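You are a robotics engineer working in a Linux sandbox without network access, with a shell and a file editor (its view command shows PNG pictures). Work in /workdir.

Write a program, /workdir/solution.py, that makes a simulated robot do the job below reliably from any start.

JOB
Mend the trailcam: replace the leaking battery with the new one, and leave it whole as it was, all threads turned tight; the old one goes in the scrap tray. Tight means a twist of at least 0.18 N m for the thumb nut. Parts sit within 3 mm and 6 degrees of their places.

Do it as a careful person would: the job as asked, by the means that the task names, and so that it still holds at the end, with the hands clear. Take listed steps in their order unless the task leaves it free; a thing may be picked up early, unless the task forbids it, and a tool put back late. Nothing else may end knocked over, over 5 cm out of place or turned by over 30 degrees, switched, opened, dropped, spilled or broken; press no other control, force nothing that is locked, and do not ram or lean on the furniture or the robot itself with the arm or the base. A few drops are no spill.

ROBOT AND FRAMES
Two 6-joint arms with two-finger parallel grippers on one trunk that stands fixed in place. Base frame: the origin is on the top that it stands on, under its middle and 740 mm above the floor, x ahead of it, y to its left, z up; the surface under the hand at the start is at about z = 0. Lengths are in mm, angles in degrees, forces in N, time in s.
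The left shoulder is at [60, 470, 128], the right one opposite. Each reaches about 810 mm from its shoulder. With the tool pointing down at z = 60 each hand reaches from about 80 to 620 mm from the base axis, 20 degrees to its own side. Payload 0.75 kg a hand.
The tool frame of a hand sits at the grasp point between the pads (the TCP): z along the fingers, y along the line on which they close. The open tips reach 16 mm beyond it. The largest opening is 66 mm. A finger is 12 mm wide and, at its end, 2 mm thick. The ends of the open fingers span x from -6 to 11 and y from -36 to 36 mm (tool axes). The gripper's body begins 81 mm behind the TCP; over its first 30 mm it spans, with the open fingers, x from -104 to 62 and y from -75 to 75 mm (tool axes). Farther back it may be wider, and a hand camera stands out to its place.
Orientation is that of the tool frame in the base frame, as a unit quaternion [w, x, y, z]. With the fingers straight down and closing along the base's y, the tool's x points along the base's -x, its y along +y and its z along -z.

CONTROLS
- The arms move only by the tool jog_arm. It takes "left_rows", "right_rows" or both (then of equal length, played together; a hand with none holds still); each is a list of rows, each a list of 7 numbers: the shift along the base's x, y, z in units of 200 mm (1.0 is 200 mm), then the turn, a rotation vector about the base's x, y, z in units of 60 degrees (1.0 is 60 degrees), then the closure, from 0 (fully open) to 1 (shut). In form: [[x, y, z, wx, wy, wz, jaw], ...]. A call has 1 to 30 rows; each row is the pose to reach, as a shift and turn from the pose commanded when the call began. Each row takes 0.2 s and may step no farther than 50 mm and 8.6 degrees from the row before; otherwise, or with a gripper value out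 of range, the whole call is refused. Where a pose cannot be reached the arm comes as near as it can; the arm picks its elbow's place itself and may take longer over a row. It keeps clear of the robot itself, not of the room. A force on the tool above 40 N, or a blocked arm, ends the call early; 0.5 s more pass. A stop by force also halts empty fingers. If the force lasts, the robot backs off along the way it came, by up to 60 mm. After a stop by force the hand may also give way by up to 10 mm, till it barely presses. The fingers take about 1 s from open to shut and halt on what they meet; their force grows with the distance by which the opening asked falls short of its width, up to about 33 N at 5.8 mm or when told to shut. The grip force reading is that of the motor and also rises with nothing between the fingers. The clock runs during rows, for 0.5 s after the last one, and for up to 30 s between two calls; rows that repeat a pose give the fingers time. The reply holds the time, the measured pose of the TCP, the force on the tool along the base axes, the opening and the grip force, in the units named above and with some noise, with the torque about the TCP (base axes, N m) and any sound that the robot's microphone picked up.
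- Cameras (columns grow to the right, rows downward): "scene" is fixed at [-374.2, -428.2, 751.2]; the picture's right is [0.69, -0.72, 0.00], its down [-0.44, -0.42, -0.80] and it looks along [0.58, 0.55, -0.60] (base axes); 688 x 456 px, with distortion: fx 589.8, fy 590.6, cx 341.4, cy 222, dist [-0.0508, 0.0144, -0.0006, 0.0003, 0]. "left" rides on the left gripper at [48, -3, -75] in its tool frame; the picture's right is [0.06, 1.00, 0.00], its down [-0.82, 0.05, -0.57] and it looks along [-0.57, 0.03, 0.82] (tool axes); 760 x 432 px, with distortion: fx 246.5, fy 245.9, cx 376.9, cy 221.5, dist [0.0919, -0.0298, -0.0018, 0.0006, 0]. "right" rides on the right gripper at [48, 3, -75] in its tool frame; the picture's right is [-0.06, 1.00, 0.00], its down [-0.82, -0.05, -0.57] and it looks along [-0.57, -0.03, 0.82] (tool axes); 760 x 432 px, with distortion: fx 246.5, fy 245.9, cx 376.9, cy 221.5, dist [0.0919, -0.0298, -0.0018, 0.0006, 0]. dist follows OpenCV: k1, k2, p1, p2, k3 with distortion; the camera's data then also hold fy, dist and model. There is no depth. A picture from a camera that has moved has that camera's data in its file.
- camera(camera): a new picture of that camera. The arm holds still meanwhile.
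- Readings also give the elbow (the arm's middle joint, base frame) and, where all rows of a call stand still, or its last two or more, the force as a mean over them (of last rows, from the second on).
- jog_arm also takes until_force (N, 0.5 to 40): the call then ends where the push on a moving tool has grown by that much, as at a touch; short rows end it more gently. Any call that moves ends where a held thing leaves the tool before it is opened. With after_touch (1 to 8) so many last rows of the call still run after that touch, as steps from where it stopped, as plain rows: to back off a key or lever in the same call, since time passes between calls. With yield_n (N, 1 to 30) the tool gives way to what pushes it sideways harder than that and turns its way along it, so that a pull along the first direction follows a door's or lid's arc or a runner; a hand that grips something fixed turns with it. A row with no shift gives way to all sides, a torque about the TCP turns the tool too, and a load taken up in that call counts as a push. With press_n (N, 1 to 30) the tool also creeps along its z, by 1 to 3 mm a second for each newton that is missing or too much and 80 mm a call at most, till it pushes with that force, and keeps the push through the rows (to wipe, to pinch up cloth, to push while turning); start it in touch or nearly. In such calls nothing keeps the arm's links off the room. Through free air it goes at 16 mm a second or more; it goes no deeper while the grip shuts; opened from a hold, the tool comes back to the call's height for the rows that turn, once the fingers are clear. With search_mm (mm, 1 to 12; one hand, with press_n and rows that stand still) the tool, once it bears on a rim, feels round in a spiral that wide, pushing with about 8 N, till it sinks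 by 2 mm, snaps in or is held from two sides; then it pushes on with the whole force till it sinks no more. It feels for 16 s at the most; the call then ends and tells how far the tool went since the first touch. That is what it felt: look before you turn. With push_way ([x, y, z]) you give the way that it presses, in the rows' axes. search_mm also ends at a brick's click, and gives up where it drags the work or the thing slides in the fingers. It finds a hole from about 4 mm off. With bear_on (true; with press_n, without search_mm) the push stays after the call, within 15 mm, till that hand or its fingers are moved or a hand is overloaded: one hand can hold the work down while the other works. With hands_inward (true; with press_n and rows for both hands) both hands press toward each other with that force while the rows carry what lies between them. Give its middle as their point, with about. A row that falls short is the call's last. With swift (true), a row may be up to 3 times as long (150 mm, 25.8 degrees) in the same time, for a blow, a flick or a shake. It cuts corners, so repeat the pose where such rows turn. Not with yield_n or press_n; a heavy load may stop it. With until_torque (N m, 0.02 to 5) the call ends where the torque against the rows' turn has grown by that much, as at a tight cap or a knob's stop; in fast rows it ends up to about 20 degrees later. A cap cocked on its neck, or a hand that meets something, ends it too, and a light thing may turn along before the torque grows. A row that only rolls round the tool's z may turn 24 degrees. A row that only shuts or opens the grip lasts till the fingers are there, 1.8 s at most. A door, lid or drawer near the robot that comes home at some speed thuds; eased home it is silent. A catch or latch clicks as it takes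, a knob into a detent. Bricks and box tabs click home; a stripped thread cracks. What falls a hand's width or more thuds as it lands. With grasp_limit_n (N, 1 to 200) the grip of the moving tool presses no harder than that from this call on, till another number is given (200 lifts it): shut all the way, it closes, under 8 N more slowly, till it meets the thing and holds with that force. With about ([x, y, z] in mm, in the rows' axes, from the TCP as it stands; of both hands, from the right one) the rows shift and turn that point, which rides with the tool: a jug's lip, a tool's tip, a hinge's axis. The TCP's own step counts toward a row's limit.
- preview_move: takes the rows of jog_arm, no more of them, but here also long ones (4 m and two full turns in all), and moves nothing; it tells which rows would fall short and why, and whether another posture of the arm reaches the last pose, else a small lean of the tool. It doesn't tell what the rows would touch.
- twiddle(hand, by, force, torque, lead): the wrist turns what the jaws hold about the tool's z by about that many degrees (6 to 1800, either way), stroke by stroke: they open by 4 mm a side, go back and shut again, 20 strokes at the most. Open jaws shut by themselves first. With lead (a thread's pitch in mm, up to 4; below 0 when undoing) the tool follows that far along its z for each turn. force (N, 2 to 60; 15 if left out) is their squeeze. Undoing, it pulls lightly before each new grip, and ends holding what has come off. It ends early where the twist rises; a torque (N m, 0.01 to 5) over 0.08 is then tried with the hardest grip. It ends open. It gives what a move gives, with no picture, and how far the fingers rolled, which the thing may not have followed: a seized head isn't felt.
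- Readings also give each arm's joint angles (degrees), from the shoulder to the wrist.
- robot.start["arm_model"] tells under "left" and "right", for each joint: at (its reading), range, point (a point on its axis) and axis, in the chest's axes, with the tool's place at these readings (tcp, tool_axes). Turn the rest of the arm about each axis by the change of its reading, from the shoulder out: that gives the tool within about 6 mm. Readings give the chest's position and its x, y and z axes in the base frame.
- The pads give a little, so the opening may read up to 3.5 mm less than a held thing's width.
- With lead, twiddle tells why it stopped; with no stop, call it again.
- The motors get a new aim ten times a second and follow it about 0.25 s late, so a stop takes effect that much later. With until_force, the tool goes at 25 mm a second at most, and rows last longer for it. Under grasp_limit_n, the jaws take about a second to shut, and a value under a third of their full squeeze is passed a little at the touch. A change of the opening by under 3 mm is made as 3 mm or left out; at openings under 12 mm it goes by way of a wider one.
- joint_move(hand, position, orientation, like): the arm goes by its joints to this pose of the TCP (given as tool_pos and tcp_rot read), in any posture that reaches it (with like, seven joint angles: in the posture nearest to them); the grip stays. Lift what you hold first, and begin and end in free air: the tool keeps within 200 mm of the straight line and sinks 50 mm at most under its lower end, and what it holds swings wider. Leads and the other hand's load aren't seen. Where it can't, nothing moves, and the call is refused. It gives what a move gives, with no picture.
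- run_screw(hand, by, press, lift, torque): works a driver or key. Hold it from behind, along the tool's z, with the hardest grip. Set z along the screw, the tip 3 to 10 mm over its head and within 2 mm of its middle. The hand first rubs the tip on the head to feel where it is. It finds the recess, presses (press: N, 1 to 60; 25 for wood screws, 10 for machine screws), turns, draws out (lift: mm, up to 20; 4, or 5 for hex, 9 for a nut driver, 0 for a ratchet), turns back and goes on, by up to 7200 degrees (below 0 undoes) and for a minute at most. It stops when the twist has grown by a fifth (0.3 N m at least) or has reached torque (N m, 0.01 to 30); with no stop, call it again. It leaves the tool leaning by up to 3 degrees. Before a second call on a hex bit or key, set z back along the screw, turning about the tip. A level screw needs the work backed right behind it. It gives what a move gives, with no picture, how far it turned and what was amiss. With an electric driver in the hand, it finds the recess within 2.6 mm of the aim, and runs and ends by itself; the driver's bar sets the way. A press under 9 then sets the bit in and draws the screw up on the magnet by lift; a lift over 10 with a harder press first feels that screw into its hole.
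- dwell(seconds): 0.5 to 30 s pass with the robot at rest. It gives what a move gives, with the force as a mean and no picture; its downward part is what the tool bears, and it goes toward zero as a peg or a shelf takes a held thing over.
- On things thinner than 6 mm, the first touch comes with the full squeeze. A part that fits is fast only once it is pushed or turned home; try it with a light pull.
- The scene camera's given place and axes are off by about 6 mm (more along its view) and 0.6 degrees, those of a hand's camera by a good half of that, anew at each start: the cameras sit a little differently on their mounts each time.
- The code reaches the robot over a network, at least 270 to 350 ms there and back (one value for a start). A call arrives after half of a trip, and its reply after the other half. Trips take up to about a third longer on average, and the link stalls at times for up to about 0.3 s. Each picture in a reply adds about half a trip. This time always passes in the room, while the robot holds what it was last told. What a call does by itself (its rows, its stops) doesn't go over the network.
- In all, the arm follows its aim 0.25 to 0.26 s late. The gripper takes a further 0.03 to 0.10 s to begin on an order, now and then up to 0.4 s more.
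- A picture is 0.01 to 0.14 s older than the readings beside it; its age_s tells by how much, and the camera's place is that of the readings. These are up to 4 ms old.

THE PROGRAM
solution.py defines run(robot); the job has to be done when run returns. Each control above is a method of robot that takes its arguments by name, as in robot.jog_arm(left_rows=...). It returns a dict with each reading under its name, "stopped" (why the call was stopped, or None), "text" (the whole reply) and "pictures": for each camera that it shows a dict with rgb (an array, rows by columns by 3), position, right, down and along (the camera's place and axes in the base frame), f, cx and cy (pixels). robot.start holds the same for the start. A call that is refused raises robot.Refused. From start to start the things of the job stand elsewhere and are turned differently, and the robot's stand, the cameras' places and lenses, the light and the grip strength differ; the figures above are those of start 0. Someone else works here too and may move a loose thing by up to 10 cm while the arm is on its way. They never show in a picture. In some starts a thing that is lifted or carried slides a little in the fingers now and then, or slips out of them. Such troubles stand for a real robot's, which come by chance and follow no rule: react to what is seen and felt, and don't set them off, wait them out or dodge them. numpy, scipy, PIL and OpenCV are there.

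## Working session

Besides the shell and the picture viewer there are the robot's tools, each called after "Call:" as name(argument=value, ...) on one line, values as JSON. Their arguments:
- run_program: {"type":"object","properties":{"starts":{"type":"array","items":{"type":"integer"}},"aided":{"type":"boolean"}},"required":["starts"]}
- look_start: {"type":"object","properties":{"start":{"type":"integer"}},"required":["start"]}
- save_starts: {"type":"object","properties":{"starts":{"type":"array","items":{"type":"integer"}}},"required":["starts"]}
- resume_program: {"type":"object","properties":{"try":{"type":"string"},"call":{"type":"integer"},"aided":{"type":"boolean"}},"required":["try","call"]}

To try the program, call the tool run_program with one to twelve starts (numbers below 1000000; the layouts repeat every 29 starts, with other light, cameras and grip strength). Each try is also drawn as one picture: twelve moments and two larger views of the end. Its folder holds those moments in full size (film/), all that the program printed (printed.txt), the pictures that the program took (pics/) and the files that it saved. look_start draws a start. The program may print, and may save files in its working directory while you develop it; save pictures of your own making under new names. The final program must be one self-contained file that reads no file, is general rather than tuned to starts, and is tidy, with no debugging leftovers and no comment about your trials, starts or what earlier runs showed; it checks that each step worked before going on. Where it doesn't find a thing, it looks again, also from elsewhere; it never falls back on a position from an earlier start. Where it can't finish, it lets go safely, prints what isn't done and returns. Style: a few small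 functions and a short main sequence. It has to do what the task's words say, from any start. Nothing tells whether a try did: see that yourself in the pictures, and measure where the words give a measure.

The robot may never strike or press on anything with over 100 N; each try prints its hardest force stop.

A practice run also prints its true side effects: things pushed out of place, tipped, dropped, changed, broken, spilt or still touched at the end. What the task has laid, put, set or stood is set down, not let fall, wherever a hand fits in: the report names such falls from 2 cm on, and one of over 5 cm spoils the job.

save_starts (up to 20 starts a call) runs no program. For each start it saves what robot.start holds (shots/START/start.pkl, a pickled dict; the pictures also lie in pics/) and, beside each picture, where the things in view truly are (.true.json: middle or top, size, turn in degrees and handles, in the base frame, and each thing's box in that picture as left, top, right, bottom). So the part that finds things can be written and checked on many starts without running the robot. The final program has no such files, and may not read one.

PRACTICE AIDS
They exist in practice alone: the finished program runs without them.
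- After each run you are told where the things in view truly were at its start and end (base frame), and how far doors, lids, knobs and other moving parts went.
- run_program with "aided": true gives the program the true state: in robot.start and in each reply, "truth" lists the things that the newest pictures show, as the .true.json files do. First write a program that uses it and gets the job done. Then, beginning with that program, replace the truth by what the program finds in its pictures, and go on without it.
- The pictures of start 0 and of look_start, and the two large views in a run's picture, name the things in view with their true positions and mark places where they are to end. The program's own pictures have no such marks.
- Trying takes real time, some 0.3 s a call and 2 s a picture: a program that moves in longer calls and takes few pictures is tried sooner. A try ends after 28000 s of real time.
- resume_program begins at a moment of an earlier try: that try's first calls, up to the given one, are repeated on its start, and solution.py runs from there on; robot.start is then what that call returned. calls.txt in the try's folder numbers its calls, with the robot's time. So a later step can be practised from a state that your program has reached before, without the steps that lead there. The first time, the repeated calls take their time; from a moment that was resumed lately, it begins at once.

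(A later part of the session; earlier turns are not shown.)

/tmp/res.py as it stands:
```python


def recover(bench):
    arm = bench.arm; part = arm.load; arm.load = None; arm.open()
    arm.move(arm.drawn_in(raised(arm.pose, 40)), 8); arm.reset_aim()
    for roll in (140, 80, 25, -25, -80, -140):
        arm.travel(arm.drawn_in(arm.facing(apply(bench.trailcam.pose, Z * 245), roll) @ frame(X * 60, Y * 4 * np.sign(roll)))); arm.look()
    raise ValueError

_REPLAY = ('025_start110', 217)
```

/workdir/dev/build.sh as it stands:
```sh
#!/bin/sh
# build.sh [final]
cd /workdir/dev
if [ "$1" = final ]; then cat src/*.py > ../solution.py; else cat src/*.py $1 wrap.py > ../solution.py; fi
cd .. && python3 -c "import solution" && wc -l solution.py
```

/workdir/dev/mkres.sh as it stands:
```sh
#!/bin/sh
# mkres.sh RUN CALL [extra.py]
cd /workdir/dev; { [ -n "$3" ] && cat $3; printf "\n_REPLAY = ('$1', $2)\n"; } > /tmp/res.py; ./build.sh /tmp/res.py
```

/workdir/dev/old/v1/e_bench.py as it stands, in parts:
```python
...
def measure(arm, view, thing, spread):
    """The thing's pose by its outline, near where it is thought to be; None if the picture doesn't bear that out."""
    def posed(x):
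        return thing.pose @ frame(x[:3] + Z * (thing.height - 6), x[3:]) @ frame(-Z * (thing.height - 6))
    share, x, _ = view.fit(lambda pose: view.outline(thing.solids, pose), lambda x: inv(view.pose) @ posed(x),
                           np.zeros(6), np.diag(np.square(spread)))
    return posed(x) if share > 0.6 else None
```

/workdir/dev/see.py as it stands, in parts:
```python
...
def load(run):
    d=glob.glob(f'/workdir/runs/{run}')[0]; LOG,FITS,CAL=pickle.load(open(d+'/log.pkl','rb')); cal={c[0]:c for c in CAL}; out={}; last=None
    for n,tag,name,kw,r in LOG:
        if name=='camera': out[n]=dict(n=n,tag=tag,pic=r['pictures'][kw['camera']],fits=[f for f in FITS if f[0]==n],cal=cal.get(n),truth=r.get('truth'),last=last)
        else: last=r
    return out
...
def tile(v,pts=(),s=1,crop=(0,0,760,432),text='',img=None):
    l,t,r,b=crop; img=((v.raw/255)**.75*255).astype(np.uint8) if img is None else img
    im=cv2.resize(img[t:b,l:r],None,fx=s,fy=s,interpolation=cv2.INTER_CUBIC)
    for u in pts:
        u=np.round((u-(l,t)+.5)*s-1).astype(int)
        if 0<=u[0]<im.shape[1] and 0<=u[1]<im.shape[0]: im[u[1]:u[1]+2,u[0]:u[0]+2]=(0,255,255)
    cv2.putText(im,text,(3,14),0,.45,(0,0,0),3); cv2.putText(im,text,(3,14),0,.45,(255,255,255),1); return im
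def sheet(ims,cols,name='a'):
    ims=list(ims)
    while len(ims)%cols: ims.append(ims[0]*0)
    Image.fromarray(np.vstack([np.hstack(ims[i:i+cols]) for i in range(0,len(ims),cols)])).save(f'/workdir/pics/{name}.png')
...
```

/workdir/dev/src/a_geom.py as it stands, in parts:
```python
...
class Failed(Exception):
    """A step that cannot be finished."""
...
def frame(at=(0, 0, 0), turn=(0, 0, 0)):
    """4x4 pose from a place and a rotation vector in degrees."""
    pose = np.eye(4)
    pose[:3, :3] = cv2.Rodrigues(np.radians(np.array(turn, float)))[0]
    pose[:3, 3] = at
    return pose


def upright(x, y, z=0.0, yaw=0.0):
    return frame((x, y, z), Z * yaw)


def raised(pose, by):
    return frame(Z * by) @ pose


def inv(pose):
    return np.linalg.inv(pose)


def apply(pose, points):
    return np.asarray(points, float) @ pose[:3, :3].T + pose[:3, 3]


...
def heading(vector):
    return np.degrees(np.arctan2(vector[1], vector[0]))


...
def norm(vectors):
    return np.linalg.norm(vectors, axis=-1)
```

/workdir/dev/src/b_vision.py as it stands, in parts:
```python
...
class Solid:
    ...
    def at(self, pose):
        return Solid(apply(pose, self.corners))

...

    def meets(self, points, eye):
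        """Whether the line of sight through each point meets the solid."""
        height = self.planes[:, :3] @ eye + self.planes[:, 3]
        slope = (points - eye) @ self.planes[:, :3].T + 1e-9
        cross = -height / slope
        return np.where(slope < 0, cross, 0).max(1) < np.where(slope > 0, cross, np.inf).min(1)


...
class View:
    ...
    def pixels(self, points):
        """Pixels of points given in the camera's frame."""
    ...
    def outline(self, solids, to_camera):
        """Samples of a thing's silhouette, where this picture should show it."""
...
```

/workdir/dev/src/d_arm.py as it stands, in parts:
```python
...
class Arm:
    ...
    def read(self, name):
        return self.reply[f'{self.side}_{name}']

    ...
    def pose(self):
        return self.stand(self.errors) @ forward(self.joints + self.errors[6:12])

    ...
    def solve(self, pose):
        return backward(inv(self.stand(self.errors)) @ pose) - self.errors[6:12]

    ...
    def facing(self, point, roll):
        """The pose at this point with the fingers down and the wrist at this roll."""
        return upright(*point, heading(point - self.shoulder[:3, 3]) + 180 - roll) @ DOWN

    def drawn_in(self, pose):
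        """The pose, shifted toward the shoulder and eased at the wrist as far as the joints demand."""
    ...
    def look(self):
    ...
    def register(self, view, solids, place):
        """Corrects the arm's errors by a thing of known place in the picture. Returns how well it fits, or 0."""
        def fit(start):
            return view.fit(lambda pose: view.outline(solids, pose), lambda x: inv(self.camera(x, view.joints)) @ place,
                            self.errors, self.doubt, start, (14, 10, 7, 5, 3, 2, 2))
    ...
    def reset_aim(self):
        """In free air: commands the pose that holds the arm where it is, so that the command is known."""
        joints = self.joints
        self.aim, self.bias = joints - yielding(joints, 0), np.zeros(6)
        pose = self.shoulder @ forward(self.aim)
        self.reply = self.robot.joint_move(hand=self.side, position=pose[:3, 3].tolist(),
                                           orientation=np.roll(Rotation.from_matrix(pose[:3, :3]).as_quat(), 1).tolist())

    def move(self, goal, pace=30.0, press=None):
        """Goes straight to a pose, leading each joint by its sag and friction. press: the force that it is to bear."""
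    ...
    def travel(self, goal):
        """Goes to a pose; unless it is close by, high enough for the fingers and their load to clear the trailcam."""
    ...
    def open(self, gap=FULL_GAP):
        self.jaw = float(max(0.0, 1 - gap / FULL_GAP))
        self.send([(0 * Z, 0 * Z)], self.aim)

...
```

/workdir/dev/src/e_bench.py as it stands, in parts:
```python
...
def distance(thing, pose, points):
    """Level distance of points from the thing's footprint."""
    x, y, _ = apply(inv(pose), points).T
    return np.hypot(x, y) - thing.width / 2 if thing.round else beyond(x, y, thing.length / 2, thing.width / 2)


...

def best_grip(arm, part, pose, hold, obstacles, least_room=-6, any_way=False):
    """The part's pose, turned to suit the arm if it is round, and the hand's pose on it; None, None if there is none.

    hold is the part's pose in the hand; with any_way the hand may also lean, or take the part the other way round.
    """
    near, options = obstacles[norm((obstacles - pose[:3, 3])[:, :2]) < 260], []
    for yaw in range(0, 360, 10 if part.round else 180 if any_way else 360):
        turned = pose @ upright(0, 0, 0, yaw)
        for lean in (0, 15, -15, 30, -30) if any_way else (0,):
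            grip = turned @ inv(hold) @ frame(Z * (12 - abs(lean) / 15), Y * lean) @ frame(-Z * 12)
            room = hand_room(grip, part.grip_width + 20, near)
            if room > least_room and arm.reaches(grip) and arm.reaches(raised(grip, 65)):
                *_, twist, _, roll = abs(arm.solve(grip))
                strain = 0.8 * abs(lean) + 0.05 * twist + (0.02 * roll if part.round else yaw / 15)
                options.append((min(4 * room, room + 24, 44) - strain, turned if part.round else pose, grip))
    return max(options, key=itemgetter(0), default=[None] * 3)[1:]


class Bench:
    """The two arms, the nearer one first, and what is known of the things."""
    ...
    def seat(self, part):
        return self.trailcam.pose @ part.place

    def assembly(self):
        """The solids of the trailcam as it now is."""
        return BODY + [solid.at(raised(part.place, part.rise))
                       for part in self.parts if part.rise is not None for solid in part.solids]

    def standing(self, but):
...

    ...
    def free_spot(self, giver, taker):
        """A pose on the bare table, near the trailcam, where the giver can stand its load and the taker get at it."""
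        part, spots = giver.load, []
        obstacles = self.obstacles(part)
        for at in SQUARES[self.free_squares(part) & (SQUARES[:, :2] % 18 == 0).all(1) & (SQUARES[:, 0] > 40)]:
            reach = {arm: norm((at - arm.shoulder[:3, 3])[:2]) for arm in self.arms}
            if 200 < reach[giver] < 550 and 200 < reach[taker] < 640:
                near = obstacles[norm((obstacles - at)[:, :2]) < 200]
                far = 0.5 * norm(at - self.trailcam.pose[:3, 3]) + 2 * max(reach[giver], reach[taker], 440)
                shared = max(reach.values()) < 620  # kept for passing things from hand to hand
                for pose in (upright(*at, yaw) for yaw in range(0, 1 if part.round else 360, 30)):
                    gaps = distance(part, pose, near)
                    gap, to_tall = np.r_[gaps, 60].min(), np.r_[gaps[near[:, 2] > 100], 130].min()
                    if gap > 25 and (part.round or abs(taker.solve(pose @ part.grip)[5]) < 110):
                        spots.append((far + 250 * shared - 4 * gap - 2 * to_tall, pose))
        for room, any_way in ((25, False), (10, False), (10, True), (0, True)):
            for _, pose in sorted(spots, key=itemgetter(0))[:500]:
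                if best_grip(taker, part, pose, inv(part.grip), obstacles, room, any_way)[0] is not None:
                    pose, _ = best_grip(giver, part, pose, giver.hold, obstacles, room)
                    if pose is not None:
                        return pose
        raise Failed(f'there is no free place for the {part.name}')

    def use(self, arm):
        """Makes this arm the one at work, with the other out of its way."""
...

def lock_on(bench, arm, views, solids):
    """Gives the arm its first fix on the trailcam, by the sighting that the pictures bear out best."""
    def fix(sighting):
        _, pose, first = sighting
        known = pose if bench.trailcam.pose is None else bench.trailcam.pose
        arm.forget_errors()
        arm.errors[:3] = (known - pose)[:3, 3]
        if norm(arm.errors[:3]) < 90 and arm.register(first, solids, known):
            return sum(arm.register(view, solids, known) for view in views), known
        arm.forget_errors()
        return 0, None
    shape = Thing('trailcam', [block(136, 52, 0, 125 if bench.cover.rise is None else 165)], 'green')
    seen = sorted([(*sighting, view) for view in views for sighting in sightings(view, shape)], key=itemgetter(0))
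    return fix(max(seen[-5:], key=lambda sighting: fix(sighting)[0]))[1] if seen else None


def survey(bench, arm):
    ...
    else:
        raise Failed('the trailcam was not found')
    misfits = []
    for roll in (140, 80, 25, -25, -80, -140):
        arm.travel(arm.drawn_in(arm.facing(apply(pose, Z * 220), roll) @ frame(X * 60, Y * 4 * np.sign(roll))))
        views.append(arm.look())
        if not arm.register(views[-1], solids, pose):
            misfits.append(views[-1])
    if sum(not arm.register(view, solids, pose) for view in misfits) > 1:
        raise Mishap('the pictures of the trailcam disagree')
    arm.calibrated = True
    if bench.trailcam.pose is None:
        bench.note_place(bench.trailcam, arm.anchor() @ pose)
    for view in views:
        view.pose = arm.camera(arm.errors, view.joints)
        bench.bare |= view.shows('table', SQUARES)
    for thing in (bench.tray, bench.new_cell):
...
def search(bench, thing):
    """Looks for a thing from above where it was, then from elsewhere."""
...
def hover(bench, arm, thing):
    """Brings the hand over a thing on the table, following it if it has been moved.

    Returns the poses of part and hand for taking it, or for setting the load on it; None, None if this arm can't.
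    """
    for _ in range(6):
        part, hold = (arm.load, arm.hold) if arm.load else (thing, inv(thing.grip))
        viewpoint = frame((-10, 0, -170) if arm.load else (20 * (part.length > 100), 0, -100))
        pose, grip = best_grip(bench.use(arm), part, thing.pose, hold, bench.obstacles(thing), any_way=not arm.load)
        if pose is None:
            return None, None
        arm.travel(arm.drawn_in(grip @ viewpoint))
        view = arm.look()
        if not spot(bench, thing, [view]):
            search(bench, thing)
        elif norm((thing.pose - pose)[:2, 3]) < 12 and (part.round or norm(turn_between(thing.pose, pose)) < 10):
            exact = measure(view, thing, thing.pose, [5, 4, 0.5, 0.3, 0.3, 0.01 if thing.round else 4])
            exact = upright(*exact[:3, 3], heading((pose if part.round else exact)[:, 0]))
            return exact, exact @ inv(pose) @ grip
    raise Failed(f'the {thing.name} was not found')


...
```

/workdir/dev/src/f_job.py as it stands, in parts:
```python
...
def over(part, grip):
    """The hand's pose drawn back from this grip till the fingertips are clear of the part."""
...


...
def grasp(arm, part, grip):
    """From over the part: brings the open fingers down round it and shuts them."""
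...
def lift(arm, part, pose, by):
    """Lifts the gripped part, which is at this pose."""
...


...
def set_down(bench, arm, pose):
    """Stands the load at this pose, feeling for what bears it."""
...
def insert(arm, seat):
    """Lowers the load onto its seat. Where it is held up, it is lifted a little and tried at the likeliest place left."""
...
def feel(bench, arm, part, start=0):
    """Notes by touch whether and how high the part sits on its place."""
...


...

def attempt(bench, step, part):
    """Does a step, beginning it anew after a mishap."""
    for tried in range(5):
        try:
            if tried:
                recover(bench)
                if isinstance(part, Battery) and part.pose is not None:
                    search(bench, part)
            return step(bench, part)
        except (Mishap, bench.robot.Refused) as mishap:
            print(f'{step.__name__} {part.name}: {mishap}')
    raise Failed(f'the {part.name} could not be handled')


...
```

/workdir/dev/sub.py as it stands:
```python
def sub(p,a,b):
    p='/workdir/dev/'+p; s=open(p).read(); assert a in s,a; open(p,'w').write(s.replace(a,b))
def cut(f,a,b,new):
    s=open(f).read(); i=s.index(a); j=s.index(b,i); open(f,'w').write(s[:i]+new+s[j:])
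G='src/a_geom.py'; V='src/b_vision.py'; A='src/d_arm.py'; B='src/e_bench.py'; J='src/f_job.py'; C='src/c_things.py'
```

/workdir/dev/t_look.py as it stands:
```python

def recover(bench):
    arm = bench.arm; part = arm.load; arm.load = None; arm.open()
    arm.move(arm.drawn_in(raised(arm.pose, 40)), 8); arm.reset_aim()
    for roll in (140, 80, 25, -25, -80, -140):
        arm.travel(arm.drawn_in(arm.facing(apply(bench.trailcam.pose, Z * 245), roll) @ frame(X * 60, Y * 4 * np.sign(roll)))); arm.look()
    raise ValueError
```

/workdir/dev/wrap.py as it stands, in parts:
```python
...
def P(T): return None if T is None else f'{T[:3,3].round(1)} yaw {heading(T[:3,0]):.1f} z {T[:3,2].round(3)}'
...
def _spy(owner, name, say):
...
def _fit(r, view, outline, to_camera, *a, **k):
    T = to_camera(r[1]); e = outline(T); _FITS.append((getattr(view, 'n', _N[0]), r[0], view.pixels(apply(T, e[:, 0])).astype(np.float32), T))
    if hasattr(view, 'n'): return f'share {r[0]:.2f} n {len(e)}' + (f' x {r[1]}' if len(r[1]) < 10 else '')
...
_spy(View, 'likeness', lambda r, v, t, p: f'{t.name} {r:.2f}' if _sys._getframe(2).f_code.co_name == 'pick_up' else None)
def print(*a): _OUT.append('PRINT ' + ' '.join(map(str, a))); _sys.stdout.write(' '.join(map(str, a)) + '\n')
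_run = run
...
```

```bash
cd /workdir/dev && python3 see.py 027_start110 tag=recover c=3 crop=180,0,580,300 s=1.3; grep "T ('top cover" ../runs/027_start110/out.txt; grep -A12 "^217 " ../runs/025_start110/out.txt | cut -c1-150
```

```text
      T ('top cover', '[239.0, 70.0, 161.0]', -90.0, 21)
217 remove/take/take_off/lift/move t=482.1 l p=[240.7, 68.7, 215.3] j7=-23.6 F=[-0.3, 3.0, -0.9] Tz=0.01 gap=0.0/19.7 {'stopped': 'stopped in row 16 (
PRINT remove cover: stopped in row 16 (left hand): the held thing left the tool; the commanded pose is now the measured one
218 recover/open t=483.4 l p=[240.7, 68.7, 215.3] j7=-23.6 F=[-1.4, 2.3, -0.9] Tz=-0.01 gap=6.1/0.1 
219 recover/move t=487.9 l p=[241.5, 68.7, 284.0] j7=-23.9 F=[3.0, -8.7, 5.3] Tz=0.03 gap=6.1/0.1 
      # move to [239.1  69.6 278. ] err [0.9 0.  8.7] dq [ 0.09 -0.13 -1.53  0.03  0.68  0.33] press 0
220 recover/reset_aim t=489.0 l p=[241.5, 68.8, 284.0] j7=-23.9 F=[3.4, -7.3, 3.4] Tz=-0.03 gap=6.1/0.0 
221 recover/feel/touch/travel/move t=490.9 l p=[239.2, 69.1, 244.4] j7=-23.4 F=[2.6, -3.9, 1.2] Tz=-0.01 gap=6.1/0.0 
      # move to [237.8  69.3 247.4] err [-0.2  0.8 -0.3] dq [-0.   -0.31  0.52  0.04 -0.36  0.03] press None
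222 recover/feel/touch/shut t=492.1 l p=[239.2, 69.1, 244.5] j7=-23.4 F=[2.5, -6.4, 2.9] Tz=0.0 gap=0.0/26.1 
223 recover/feel/touch/settle/move t=493.9 l p=[239.0, 69.4, 239.2] j7=-23.4 F=[1.1, -4.2, -0.8] Tz=-0.07 gap=0.0/26.1 
      # move to [237.8  69.3 242.4] err [-0.4  1.1 -0.5] dq [-0.02 -0.19  0.38  0.06 -0.09  0.01] press None
      # settle bias [ 0.    0.15 -0.27  0.    0.14 -0.01] slack [0.12 0.71 0.32 0.13 0.28 0.15]
224 recover/feel/touch/lower/move t=496.0 l p=[239.9, 67.7, 236.2] j7=-23.4 F=[5.4, -11.3, 4.9] Tz=-0.05 gap=0.0/25.3 
```

View /workdir/pics/a.png

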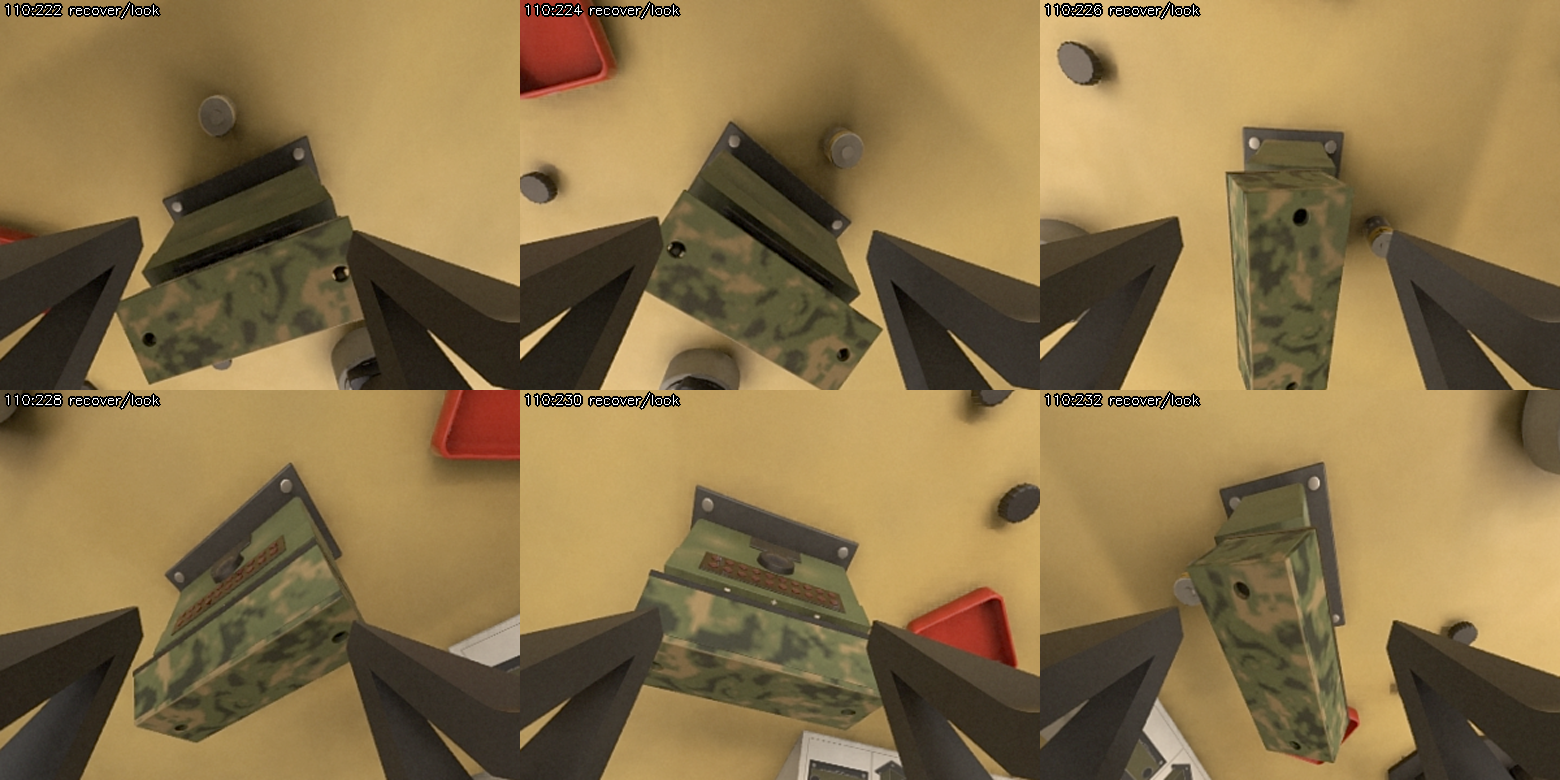

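```bash
cd /workdir/dev && mkdir -p old/v5 && cp src/*.py old/v5/ && python3 - <<'EOF'
from sub import *
sub(V,'''    def meets(self, points, eye):
        """Whether the line of sight through each point meets the solid."""''','''    def meets(self, points, eye, reach=np.inf):
        """Whether the line of sight through each point meets the solid, within reach times the point's distance."""''')
sub(V,"np.where(slope > 0, cross, np.inf).min(1)","np.where(slope > 0, cross, reach).min(1)")
s=open(C).read().rstrip('\n')+'''


def locate(views, part, seat, others):
    """Seeks the part over its seat, upright or askew, among these other solids. Returns the best fit's share and pose."""
    def posed(x):
        return seat @ frame(x[:3] + Z * part.height / 2, X * x[3]) @ frame(turn=(0, *x[4:])) @ frame(-Z * part.height / 2)

    def in_view(view, to_camera):
        edges = view.outline(part.solids, to_camera)
        points = apply(view.pose @ to_camera, edges[:, 0])
        return edges[~np.any([solid.meets(points, view.pose[:3, 3], 0.98) for solid in others], axis=0)]

    def refine(x, spans):
        for span in spans:
            doubt, shares = np.diag([25, 25, 25, 60, 30, 0.01 if part.round else 30]), []
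            for view in views:
                share, x, doubt = view.fit(lambda to_camera: in_view(view, to_camera),
                                           lambda x: inv(view.pose) @ posed(x), x, doubt, spans=[span])
                shares.append(share)
        return np.mean(shares), x
    fits = [refine(np.array([0, y, z, tilt, 0, 0.0]), (14, 8, 4))
            for y in (-10, 0, 10) for z in range(0, part.entry + 5, 10) for tilt in range(-80, 81, 20)]
    fits.sort(key=itemgetter(0))
    share, x = max((refine(x, (8, 5, 3, 2)) for _, x in fits[-12:]), key=itemgetter(0))
    if DBG: print(*[f'   {s:.2f} {x}' for s, x in fits[:-DBG-1:-1]], sep='\\n'); print(f'-> {share:.2f} {x}')
    return share, posed(x)

'''
open(C,'w').write(s)
EOF
cat > t_loc.py <<'EOF'
from see import *
import see,time
see.DBG=8
def trail(run):
    l=[l for l in open(f'/workdir/runs/{run}/out.txt') if '# survey' in l][0]
    m=re.search(r'\[([^\]]*)\] yaw (\S+)',l); return upright(*map(float,m[1].split()),float(m[2]))
def test(run,tag,name,off,sl=slice(None)):
    class R: start={}
    b=Bench(R); b.trailcam.pose=trail(run); E=load(run); V=[view(e) for e in E.values() if re.search(tag,e['tag'])][sl]
    part=eval('b.'+name)
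    for p in [*b.nuts,b.cover,b.bar,b.cells[1]][:off]+[part]: p.rise=None
    t=time.time(); print(run,name,len(V)); s,p=locate(V,part,b.seat(part),[s.at(b.trailcam.pose) for s in b.assembly()]); print('time',time.time()-t)
    return [tile(v,v.pixels(apply(inv(v.pose)@p,v.outline(part.solids,inv(v.pose)@p)[:,0])),1,(230,30,530,330)) for v in V][:5]
if __name__=='__main__':
    sheet(test('026_start111','recover','cells[1]',5)+test('027_start110','recover','cover',3)+test('026_start111','recover','cover',4)+test('026_start111','recover','bar',4)+test('027_start110','^prepare/use/survey/look$','cover',0),5)
EOF
python3 t_loc.py
```

```text
026_start111 cells[1] 5
   0.69 [-0.16 -7.46 16.93 54.56  0.12 -0.  ]
   0.69 [-0.22 -7.48 16.81 54.23  0.37 -0.  ]
   0.63 [-1.16 -8.5  14.56 45.22  3.8  -0.  ]
   0.61 [-1.19 -8.48 14.62 45.42  3.97  0.01]
   0.58 [-1.3  -9.81 11.42 36.95  3.55  0.  ]
   0.54 [-30.64  -1.08  -3.39  75.32  -7.56  -0.  ]
   0.48 [-17.86  12.32 -16.68   0.53  -2.89   0.01]
   0.48 [-28.58  -2.08  -5.56  77.51  -0.36   0.  ]
-> 0.76 [-0.2  -7.89 17.05 51.79  0.82  0.01]
time 7.547238349914551
027_start110 cover 6
   0.85 [ 0.12  1.37 15.45 21.14  0.17 -0.04]
   0.85 [ 0.12  1.37 15.45 21.14  0.17 -0.04]
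   0.85 [ 0.12  1.37 15.45 21.14  0.17 -0.04]
   0.85 [ 0.12  1.37 15.45 21.14  0.17 -0.04]
   0.85 [ 0.12  1.37 15.45 21.14  0.17 -0.04]
   0.85 [ 0.12  1.37 15.45 21.14  0.17 -0.04]
   0.85 [ 0.12  1.37 15.45 21.14  0.17 -0.04]
   0.85 [ 0.12  1.37 15.45 21.15  0.17 -0.04]
-> 0.86 [ 0.03  1.35 15.45 21.05  0.18 -0.02]
time 11.984686851501465
026_start111 cover 5
   0.75 [ -0.09   5.26 -46.04 -92.57  -0.2    0.25]
   0.50 [ -0.64   0.09 -39.85   1.04  -0.68  -0.3 ]
   0.50 [ -0.67   0.09 -39.84   1.02  -0.72  -0.31]
   0.48 [  7.98   0.81 -34.78  92.88  -0.2   -0.31]
   0.46 [ -0.74  -0.31 -41.45 -73.8    2.22   2.93]
   0.42 [  0.37  -2.3  -38.26  65.69  -3.     4.23]
   0.40 [ -1.58  -5.38 -40.69 -37.31   8.05   8.11]
   0.40 [ -1.42  -7.1  -16.85  33.76  -0.16   0.18]
-> 0.72 [ -0.09   5.25 -45.87 -92.34  -0.18   0.32]
time 8.43472957611084
026_start111 bar 5
   0.37 [  2.35 -10.21  23.83  12.5   -2.34  -0.87]
   0.37 [  2.57 -10.2   23.87  12.71  -2.3   -0.91]
   0.37 [  2.46 -10.13  23.77  12.7   -2.63  -0.93]
   0.36 [ 1.64 -9.95 23.32 13.33 -3.6  -1.05]
   0.35 [  2.66 -10.36  24.09  11.99  -1.68  -0.79]
   0.34 [  2.14 -10.32  24.12  12.94  -2.67  -0.77]
   0.33 [  2.78 -10.41  24.23  11.9   -1.5   -0.76]
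   0.33 [  8.18  12.14 -20.07   3.6   25.28  12.07]
-> 0.38 [  2.21 -10.    23.52  13.67  -3.02  -1.09]
time 5.8882811069488525
027_start110 cover 6
   0.87 [-0.42 -5.2   0.16  1.31  0.12  0.33]
   0.87 [-0.42 -5.2   0.16  1.3   0.12  0.33]
   0.87 [-0.42 -5.2   0.16  1.3   0.12  0.33]
   0.86 [-0.42 -5.2   0.16  1.32  0.13  0.33]
   0.86 [-0.42 -5.2   0.16  1.31  0.13  0.33]
   0.83 [-0.54 -5.29 -0.02  1.39 -0.15  0.52]
   0.53 [  3.14 -12.63  20.19 -35.88  -0.     0.49]
   0.50 [  1.43  -2.34   6.31 -67.06  -0.29  -0.79]
-> 0.84 [-0.62 -5.16  0.28  1.58  0.15  0.31]
time 12.42549204826355
```

View /workdir/pics/a.png

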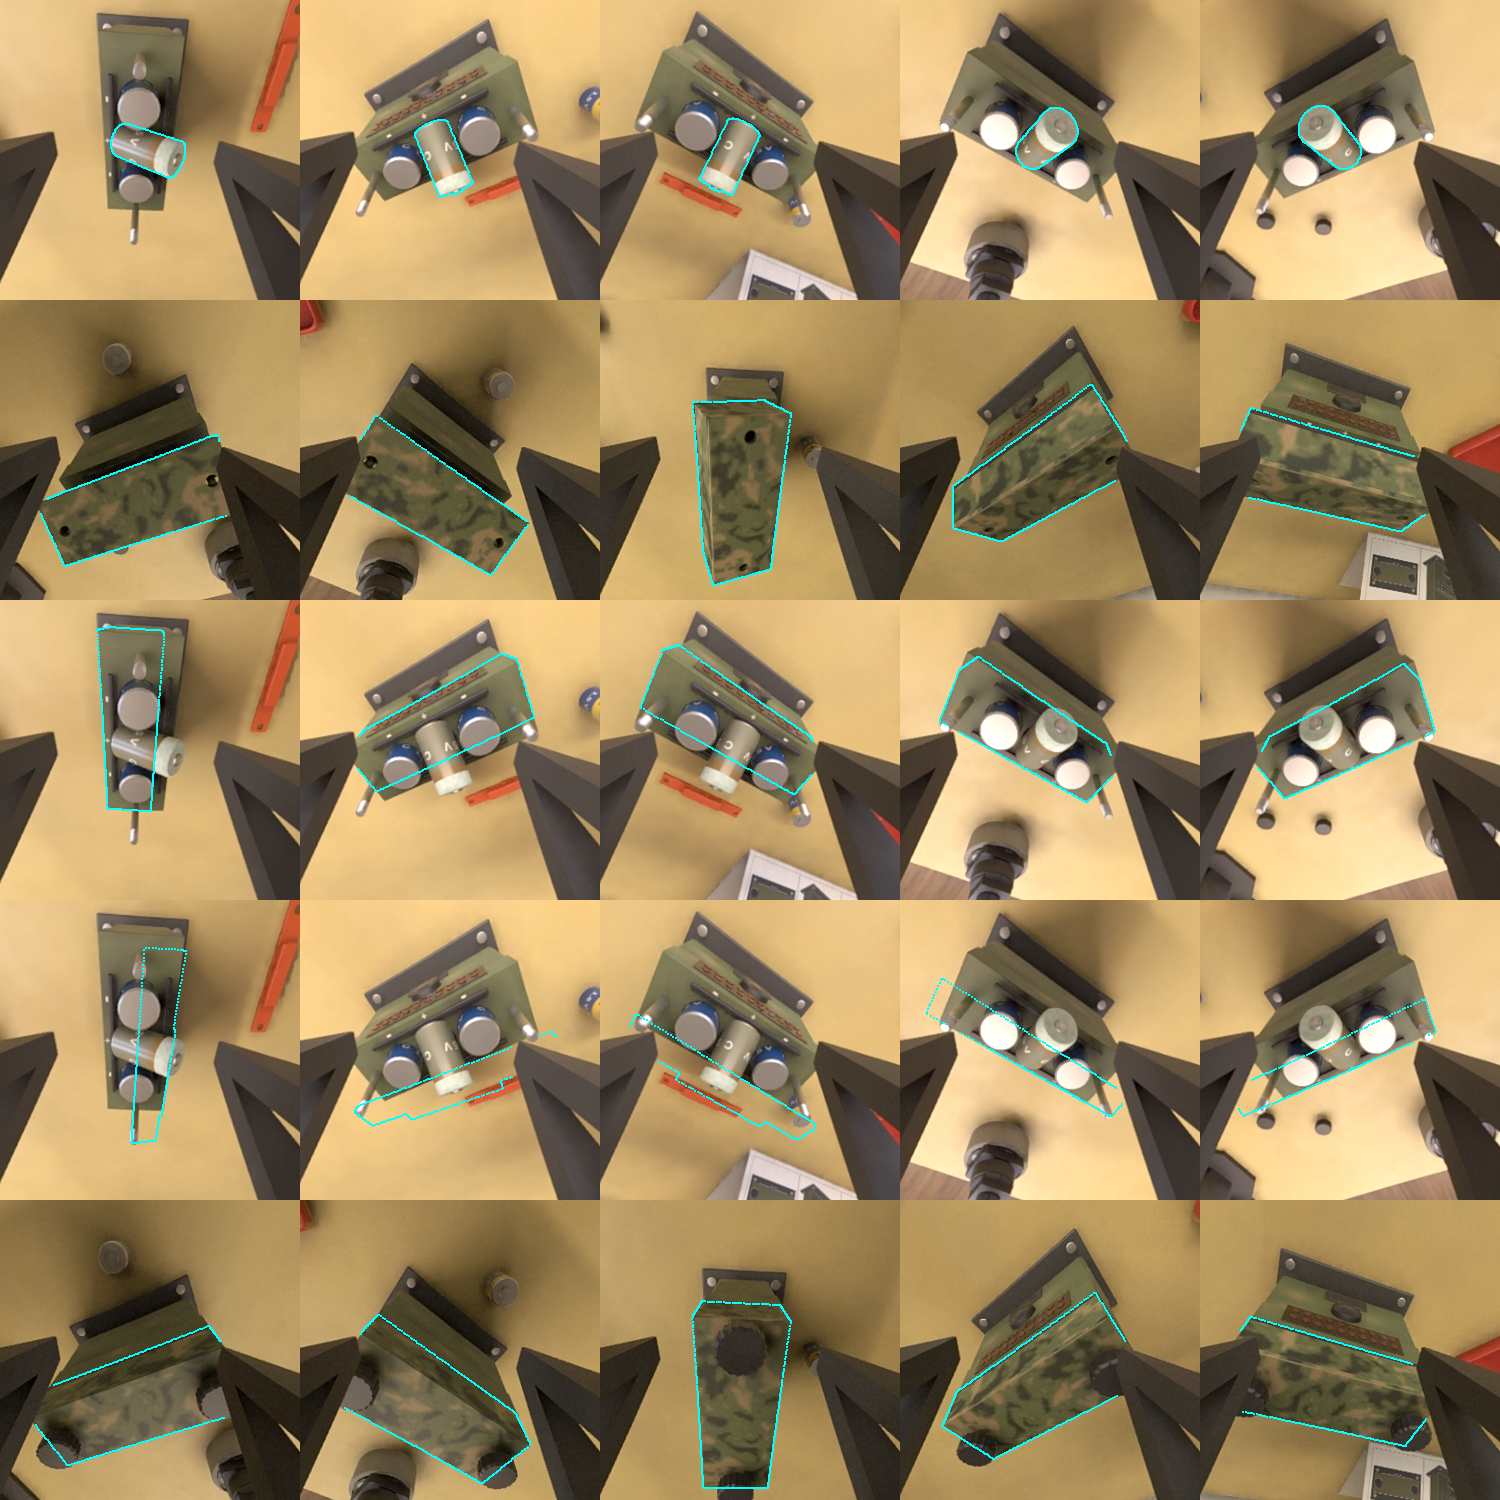

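```bash
cd /workdir/dev && grep -c "spot_fallen\|search/look_round/look" ../runs/0{19,20,21}*/out.txt; grep -H "# spot new battery" ../runs/02[01]*/out.txt | cut -c1-150 | head -40; cat > /tmp/tones.py <<'EOF'
import sys; sys.path.insert(0,'/workdir/dev')
from see import *
def tones(v):
    logs = np.log(cv2.GaussianBlur(v.rgb, (0, 0), 0.8) + 6)
    warm, yellow, light = logs[..., 0] - logs[..., 1], logs[..., 1] - logs[..., 2], logs.mean(2)
    table = (yellow > min(0.3, yellow.max() - 0.1)) & (abs(warm - 0.2) < 0.25) & (light > np.median(light))
    return np.dstack([tone - np.median(tone[table]) for tone in (warm, yellow, light)])
E=load('026_start111'); v=view(E[271]); T=tones(v)
for n,(x,y) in dict(body=(365,165),body2=(357,170),body3=(375,170),body4=(372,190),band=(378,205),band2=(388,198),crust=(385,215),plate=(350,108),green=(440,130),blue=(517,130),gold=(535,128),top=(545,142)).items(): print(n,v.raw[y,x],T[y,x])
v=view(E[269]); T=tones(v)
for n,(x,y) in dict(body=(355,165),body2=(355,185),body3=(370,172),band=(383,175),band2=(380,195),crust=(397,180),plate=(370,48),green=(400,80)).items(): print(n,v.raw[y,x],T[y,x])
EOF
python3 /tmp/tones.py
```

```text
../runs/019_start13/out.txt:0
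../runs/019_start27/out.txt:0
../runs/019_start8/out.txt:0
../runs/020_start11/out.txt:10
../runs/020_start20/out.txt:15
../runs/020_start24/out.txt:15
../runs/021_start11/out.txt:15
../runs/020_start11/out.txt:      # spot new battery True [130.9 102.    0. ] yaw 0.0 z [0. 0. 1.]
../runs/020_start11/out.txt:      # spot new battery True [131.1 102.9   0. ] yaw 0.0 z [0. 0. 1.]
../runs/020_start11/out.txt:      # spot new battery False [131.1 102.9   0. ] yaw 0.0 z [0. 0. 1.]
../runs/020_start11/out.txt:      # spot new battery True [58.5 54.   0. ] yaw 0.0 z [0. 0. 1.]
../runs/020_start11/out.txt:      # spot new battery True [228.2 161.4   0. ] yaw 0.0 z [0. 0. 1.]
../runs/020_start11/out.txt:      # spot new battery True [82.2 74.7  0. ] yaw 0.0 z [0. 0. 1.]
../runs/020_start11/out.txt:      # spot new battery True [58.7 54.8  0. ] yaw 0.0 z [0. 0. 1.]
../runs/020_start11/out.txt:      # spot new battery True [58.6 54.5  0. ] yaw 0.0 z [0. 0. 1.]
../runs/020_start11/out.txt:      # spot new battery True [107.6 160.9   1. ] yaw 180.0 z [0. 0. 1.]
../runs/020_start11/out.txt:      # spot new battery True [163.7 163.3   0. ] yaw 3.0 z [0. 0. 1.]
../runs/020_start11/out.txt:      # spot new battery True [163.5 164.5   0. ] yaw -177.0 z [0. 0. 1.]
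../runs/020_start11/out.txt:      # spot new battery True [399.7 320.9  -0.8] yaw -58.0 z [0. 0. 1.]
../runs/020_start20/out.txt:      # spot new battery True [123.5 186.7   0. ] yaw 0.0 z [0. 0. 1.]
../runs/020_start20/out.txt:      # spot new battery True [124.6 187.2   0. ] yaw 0.0 z [0. 0. 1.]
../runs/020_start20/out.txt:      # spot new battery True [179.7 156.6   0. ] yaw -9.0 z [0. 0. 1.]
../runs/020_start20/out.txt:      # spot new battery True [181.5 155.8   0. ] yaw 172.0 z [0. 0. 1.]
../runs/020_start20/out.txt:      # spot new battery True [ 51.6 179.1   1.2] yaw 123.5 z [0. 0. 1.]
../runs/020_start20/out.txt:      # spot new battery True [122.4 160.2   1.5] yaw 180.0 z [0. 0. 1.]
../runs/020_start20/out.txt:      # spot new battery False [121.6 145.4   0. ] yaw 81.6 z [0. 0. 1.]
../runs/020_start20/out.txt:      # spot new battery True [121.5 147.8   0. ] yaw 0.0 z [0. 0. 1.]
../runs/020_start20/out.txt:      # spot new battery True [121.2 146.5   0. ] yaw 0.0 z [0. 0. 1.]
../runs/020_start20/out.txt:      # spot new battery True [134.4 154.3   0. ] yaw 164.5 z [0. 0. 1.]
../runs/020_start20/out.txt:      # spot new battery True [133.9 154.3   0. ] yaw 164.5 z [0. 0. 1.]
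../runs/020_start20/out.txt:      # spot new battery True [ 53.9 177.    0.6] yaw 121.0 z [0. 0. 1.]
../runs/020_start20/out.txt:      # spot new battery True [124.6 160.5   1.6] yaw 180.0 z [0. 0. 1.]
../runs/020_start24/out.txt:      # spot new battery True [312.3 213.1   0. ] yaw 0.0 z [0. 0. 1.]
../runs/020_start24/out.txt:      # spot new battery True [313.2 213.5   0. ] yaw 0.0 z [0. 0. 1.]
../runs/020_start24/out.txt:      # spot new battery True [131.8 171.    0. ] yaw -7.0 z [0. 0. 1.]
../runs/020_start24/out.txt:      # spot new battery True [128.8 172.    0. ] yaw 172.5 z [0. 0. 1.]
../runs/020_start24/out.txt:      # spot new battery True [ 65.4 235.    0.3] yaw 0.0 z [0. 0. 1.]
../runs/020_start24/out.txt:      # spot new battery True [ 69.  178.3   1.4] yaw 180.0 z [0. 0. 1.]
../runs/020_start24/out.txt:      # spot new battery False [ 67.4 163.9   0. ] yaw 72.4 z [0. 0. 1.]
../runs/020_start24/out.txt:      # spot new battery True [ 66. 164.   0.] yaw 180.0 z [0. 0. 1.]
../runs/020_start24/out.txt:      # spot new battery True [ 67.1 163.9   0. ] yaw 180.0 z [0. 0. 1.]
../runs/020_start24/out.txt:      # spot new battery False [ 44. 188.   0.] yaw 161.2 z [0. 0. 1.]
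../runs/020_start24/out.txt:      # spot new battery True [ 41.1 189.6   0. ] yaw 180.0 z [0. 0. 1.]
../runs/020_start24/out.txt:      # spot new battery True [ 40.3 190.    0. ] yaw 180.0 z [0. 0. 1.]
../runs/021_start11/out.txt:      # spot new battery True [132.  101.8   0. ] yaw 0.0 z [0. 0. 1.]
../runs/021_start11/out.txt:      # spot new battery True [132.4 102.4   0. ] yaw 0.0 z [0. 0. 1.]
../runs/021_start11/out.txt:      # spot new battery True [167.2 165.8   0. ] yaw 6.5 z [0. 0. 1.]
body [173 156 122] [-0.13 -0.28 -0.16]
body2 [162 146 112] [-0.13 -0.27 -0.21]
body3 [122 110  83] [-0.13 -0.27 -0.45]
body4 [196 175 144] [-0.12 -0.33 -0.02]
band [239 203 166] [-0.09 -0.33  0.17]
band2 [139  96  49] [ 0.11  0.08 -0.64]
crust [227 229 198] [-0.24 -0.38  0.24]
plate [70 61 55] [-0.1  -0.42 -0.97]
green [94 89 57] [-0.18 -0.1  -0.75]
blue [163 154 162] [-0.17 -0.61 -0.33]
gold [167 121  32] [ 0.05  0.41 -0.43]
top [145 125 114] [-0.09 -0.42 -0.3 ]
body [99 88 68] [-0.13 -0.27 -0.54]
body2 [141 126  99] [-0.12 -0.28 -0.2 ]
body3 [113 100  79] [-0.12 -0.29 -0.4 ]
band [126  89  50] [ 0.1   0.   -0.55]
band2 [152 107  58] [ 0.09  0.03 -0.37]
crust [162 166 145] [-0.24 -0.39  0.1 ]
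plate [66 58 54] [-0.08 -0.39 -0.9 ]
green [95 87 55] [-0.14 -0.1  -0.62]
```

```bash
cd /workdir/dev && python3 - <<'EOF'
from sub import *
cut(C,'''        return np.mean(shares), x
''','''    return share, posed(x)
''','''        return np.mean(shares) * (x[2] > -4 and abs(x[0]) < 20), x  # not on a neighbour or the body itself
    fits = sorted((refine(np.array([0, y, z, tilt, 0, 0.0]), (14, 8, 4)) for y in (-10, 0, 10)
                   for z in range(0, part.entry + 5, 10) for tilt in range(-80, 81, 20)), key=itemgetter(0))
    share, x = max((refine(x, (8, 5, 3, 2)) for _, x in fits[-12:]), key=itemgetter(0))
''')
sub(C,'''    return share, posed(x)
''','''    return posed(x) if share > 0.6 else None
''')
sub(C,'''"""Seeks the part over its seat, upright or askew, among these other solids. Returns the best fit's share and pose."""''','''"""The pose of the part over its seat, upright or askew among these other solids; None if it isn't seen there."""''')
sub(B,'''least_room=-6, any_way=False):''','''least_room=-6, most_lean=0):''')
sub(B,'''hold is the part's pose in the hand; with any_way the hand may also lean, or take the part the other way round.''','''hold is the part's pose in the hand. A hand that may lean from it may also take the part the other way round.''')
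sub(B,"180 if any_way else 360","180 if most_lean else 360")
sub(B,"for lean in (0, 15, -15, 30, -30) if any_way else (0,):","for lean in range(-most_lean, most_lean + 1, 15):")
sub(B,"for room, any_way in ((25, False), (10, False), (10, True), (0, True)):","for room, lean in ((25, 0), (10, 0), (10, 30), (0, 30)):")
sub(B,"obstacles, room, any_way)","obstacles, room, lean)")
sub(B,'''        pose, grip = best_grip(bench.use(arm), part, thing.pose, hold, bench.obstacles(thing), any_way=not arm.load)
''','''        pose, grip = best_grip(bench.use(arm), part, thing.pose, hold, bench.obstacles(thing), most_lean=lean)
''')
sub(B,"part, hold = (arm.load, arm.hold) if arm.load else (thing, inv(thing.grip))","part, hold, lean = (arm.load, arm.hold, 0) if arm.load else (thing, inv(thing.grip), 30)")
sub(B,'''def lock_on(''','''def look_at(arm, point):
    """Pictures from all sides of what stands under this point, taken one by one."""
    for roll in (140, 80, 25, -25, -80, -140):
        arm.travel(arm.drawn_in(arm.facing(point, roll) @ frame(X * 60, Y * 4 * np.sign(roll))))
        yield arm.look()


def lock_on(''')
cut(B,'''    for roll in (140, 80, 25, -25, -80, -140):
        arm.travel(arm.drawn_in(arm.facing(apply(pose''','''    if sum(not arm.reg''','''    for view in look_at(arm, apply(pose, Z * 220)):
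        views.append(view)
        if not arm.register(view, solids, pose):
            misfits.append(view)
''')
cut(J,'def recover(bench):','def attempt','''def retrieve(bench, arm, part):
    """Finds a part that was lost over the trailcam. If it hangs there askew, lifts it off."""
    seat = bench.seat(part)
    arm.open()
    views = list(look_at(arm, np.r_[seat[:2, 3], 245]))
    pose = locate(views, part, seat, [solid.at(bench.trailcam.pose) for solid in bench.assembly()])
    if pose is None or (pose[2, 2] > 0.995 and norm((pose - seat)[:2, 3]) < 3):
        feel(bench, arm, part, part.entry)
        if part.rise is None:
            return search(bench, part)
        part.pose = None
        return
    obstacles = bench.obstacles(part)
    pose, grip = best_grip(arm, part, pose, inv(part.grip), obstacles[distance(part, pose, obstacles) > 0], -12, 60)
    if pose is None:
        raise Failed(f'no hand can get at the {part.name}')
    arm.travel(over(part, grip) @ frame(-Z * 15))
    grasp(arm, part, grip)
    lift(arm, part, pose, 45)


def recover(bench):
    """After a mishap: lifts the hand clear, and stands what it holds or has left askew on the table."""
    arm = bench.arm
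    if not arm.holding:
        if arm.load:
            last = arm.pose @ arm.hold
            arm.load.pose, arm.load = upright(*last[:2, 3], 0, heading(last[:, 0])), None
        arm.open(arm.read('finger_gap') + 5)
    arm.move(arm.drawn_in(raised(arm.pose, 60)), 4, 0)
    arm.reset_aim()
    for part in bench.standing(bench.trailcam):
        if distance(bench.trailcam, bench.trailcam.pose, part.pose[:3, 3]) < 0:
            retrieve(bench, arm, part)
    if arm.load:
        set_down(bench, arm, bench.free_spot(arm, arm))


''')
sub('wrap.py',"def print(*a)","_spy(globals(), 'locate', lambda r, v, p, s, o: f'{p.name} {P(r)} rel {None if r is None else P(inv(s) @ r)}')\n_spy(globals(), 'best_grip', lambda r, a, *b, **k: f'{P(r[1])} {None if r[1] is None else a.solve(r[1])}' if _sys._getframe(2).f_code.co_name == 'retrieve' else None)\ndef print(*a)")
sub('wrap.py',"    T = to_camera(r[1]); e = outline(T);","    if 'spans' in k: return\n    T = to_camera(r[1]); e = outline(T);")
EOF
./mkres.sh 025_start110 217
```

```text
1392 solution.py
```

Call:
resume_program(try="025_start110", call=217, aided=true)

```text
start 110: the program ran to its end; ended at 1638 s after 529 calls; force stops 0; side effects: none; picture: runs/028_start110/film.png
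truly, at the start (base frame, mm): new battery middle [329.0, 58.0, 25.0], turned -67.0 degrees; top cover middle [240.0, 70.0, 145.0], turned -90.0 degrees; thumb nut middle [240.0, 126.0, 174.0], turned -90.0 degrees; thumb nut middle [240.0, 14.0, 174.0], turned -90.0 degrees; cam scrap top [259.0, 298.0, 4.0], turned -130.0 degrees; leaflet middle [549.0, 398.0, 133.0], turned -90.0 degrees; scrap tray middle [259.0, 298.0, 13.0], turned -130.0 degrees; mug middle [598.0, -443.0, 48.0], turned -60.0 degrees
truly, at the end (base frame, mm): top cover middle [241.0, 70.0, 145.0], turned -90.0 degrees; thumb nut middle [240.0, 126.0, 174.0], turned 123.0 degrees; thumb nut middle [240.0, 14.0, 174.0], turned 68.0 degrees; leaking battery middle [260.0, 296.0, 29.0], turned -39.0 degrees; cam scrap top [259.0, 297.0, 4.0], turned -130.0 degrees; scrap tray middle [259.0, 297.0, 13.0], turned -130.0 degrees; leaflet middle [549.0, 398.0, 133.0], turned -90.0 degrees; mug middle [598.0, -443.0, 48.0], turned -60.0 degrees
remove cover: stopped in row 16 (left hand): the held thing left the tool; the commanded pose is now the measured one
The trailcam is mended.
```

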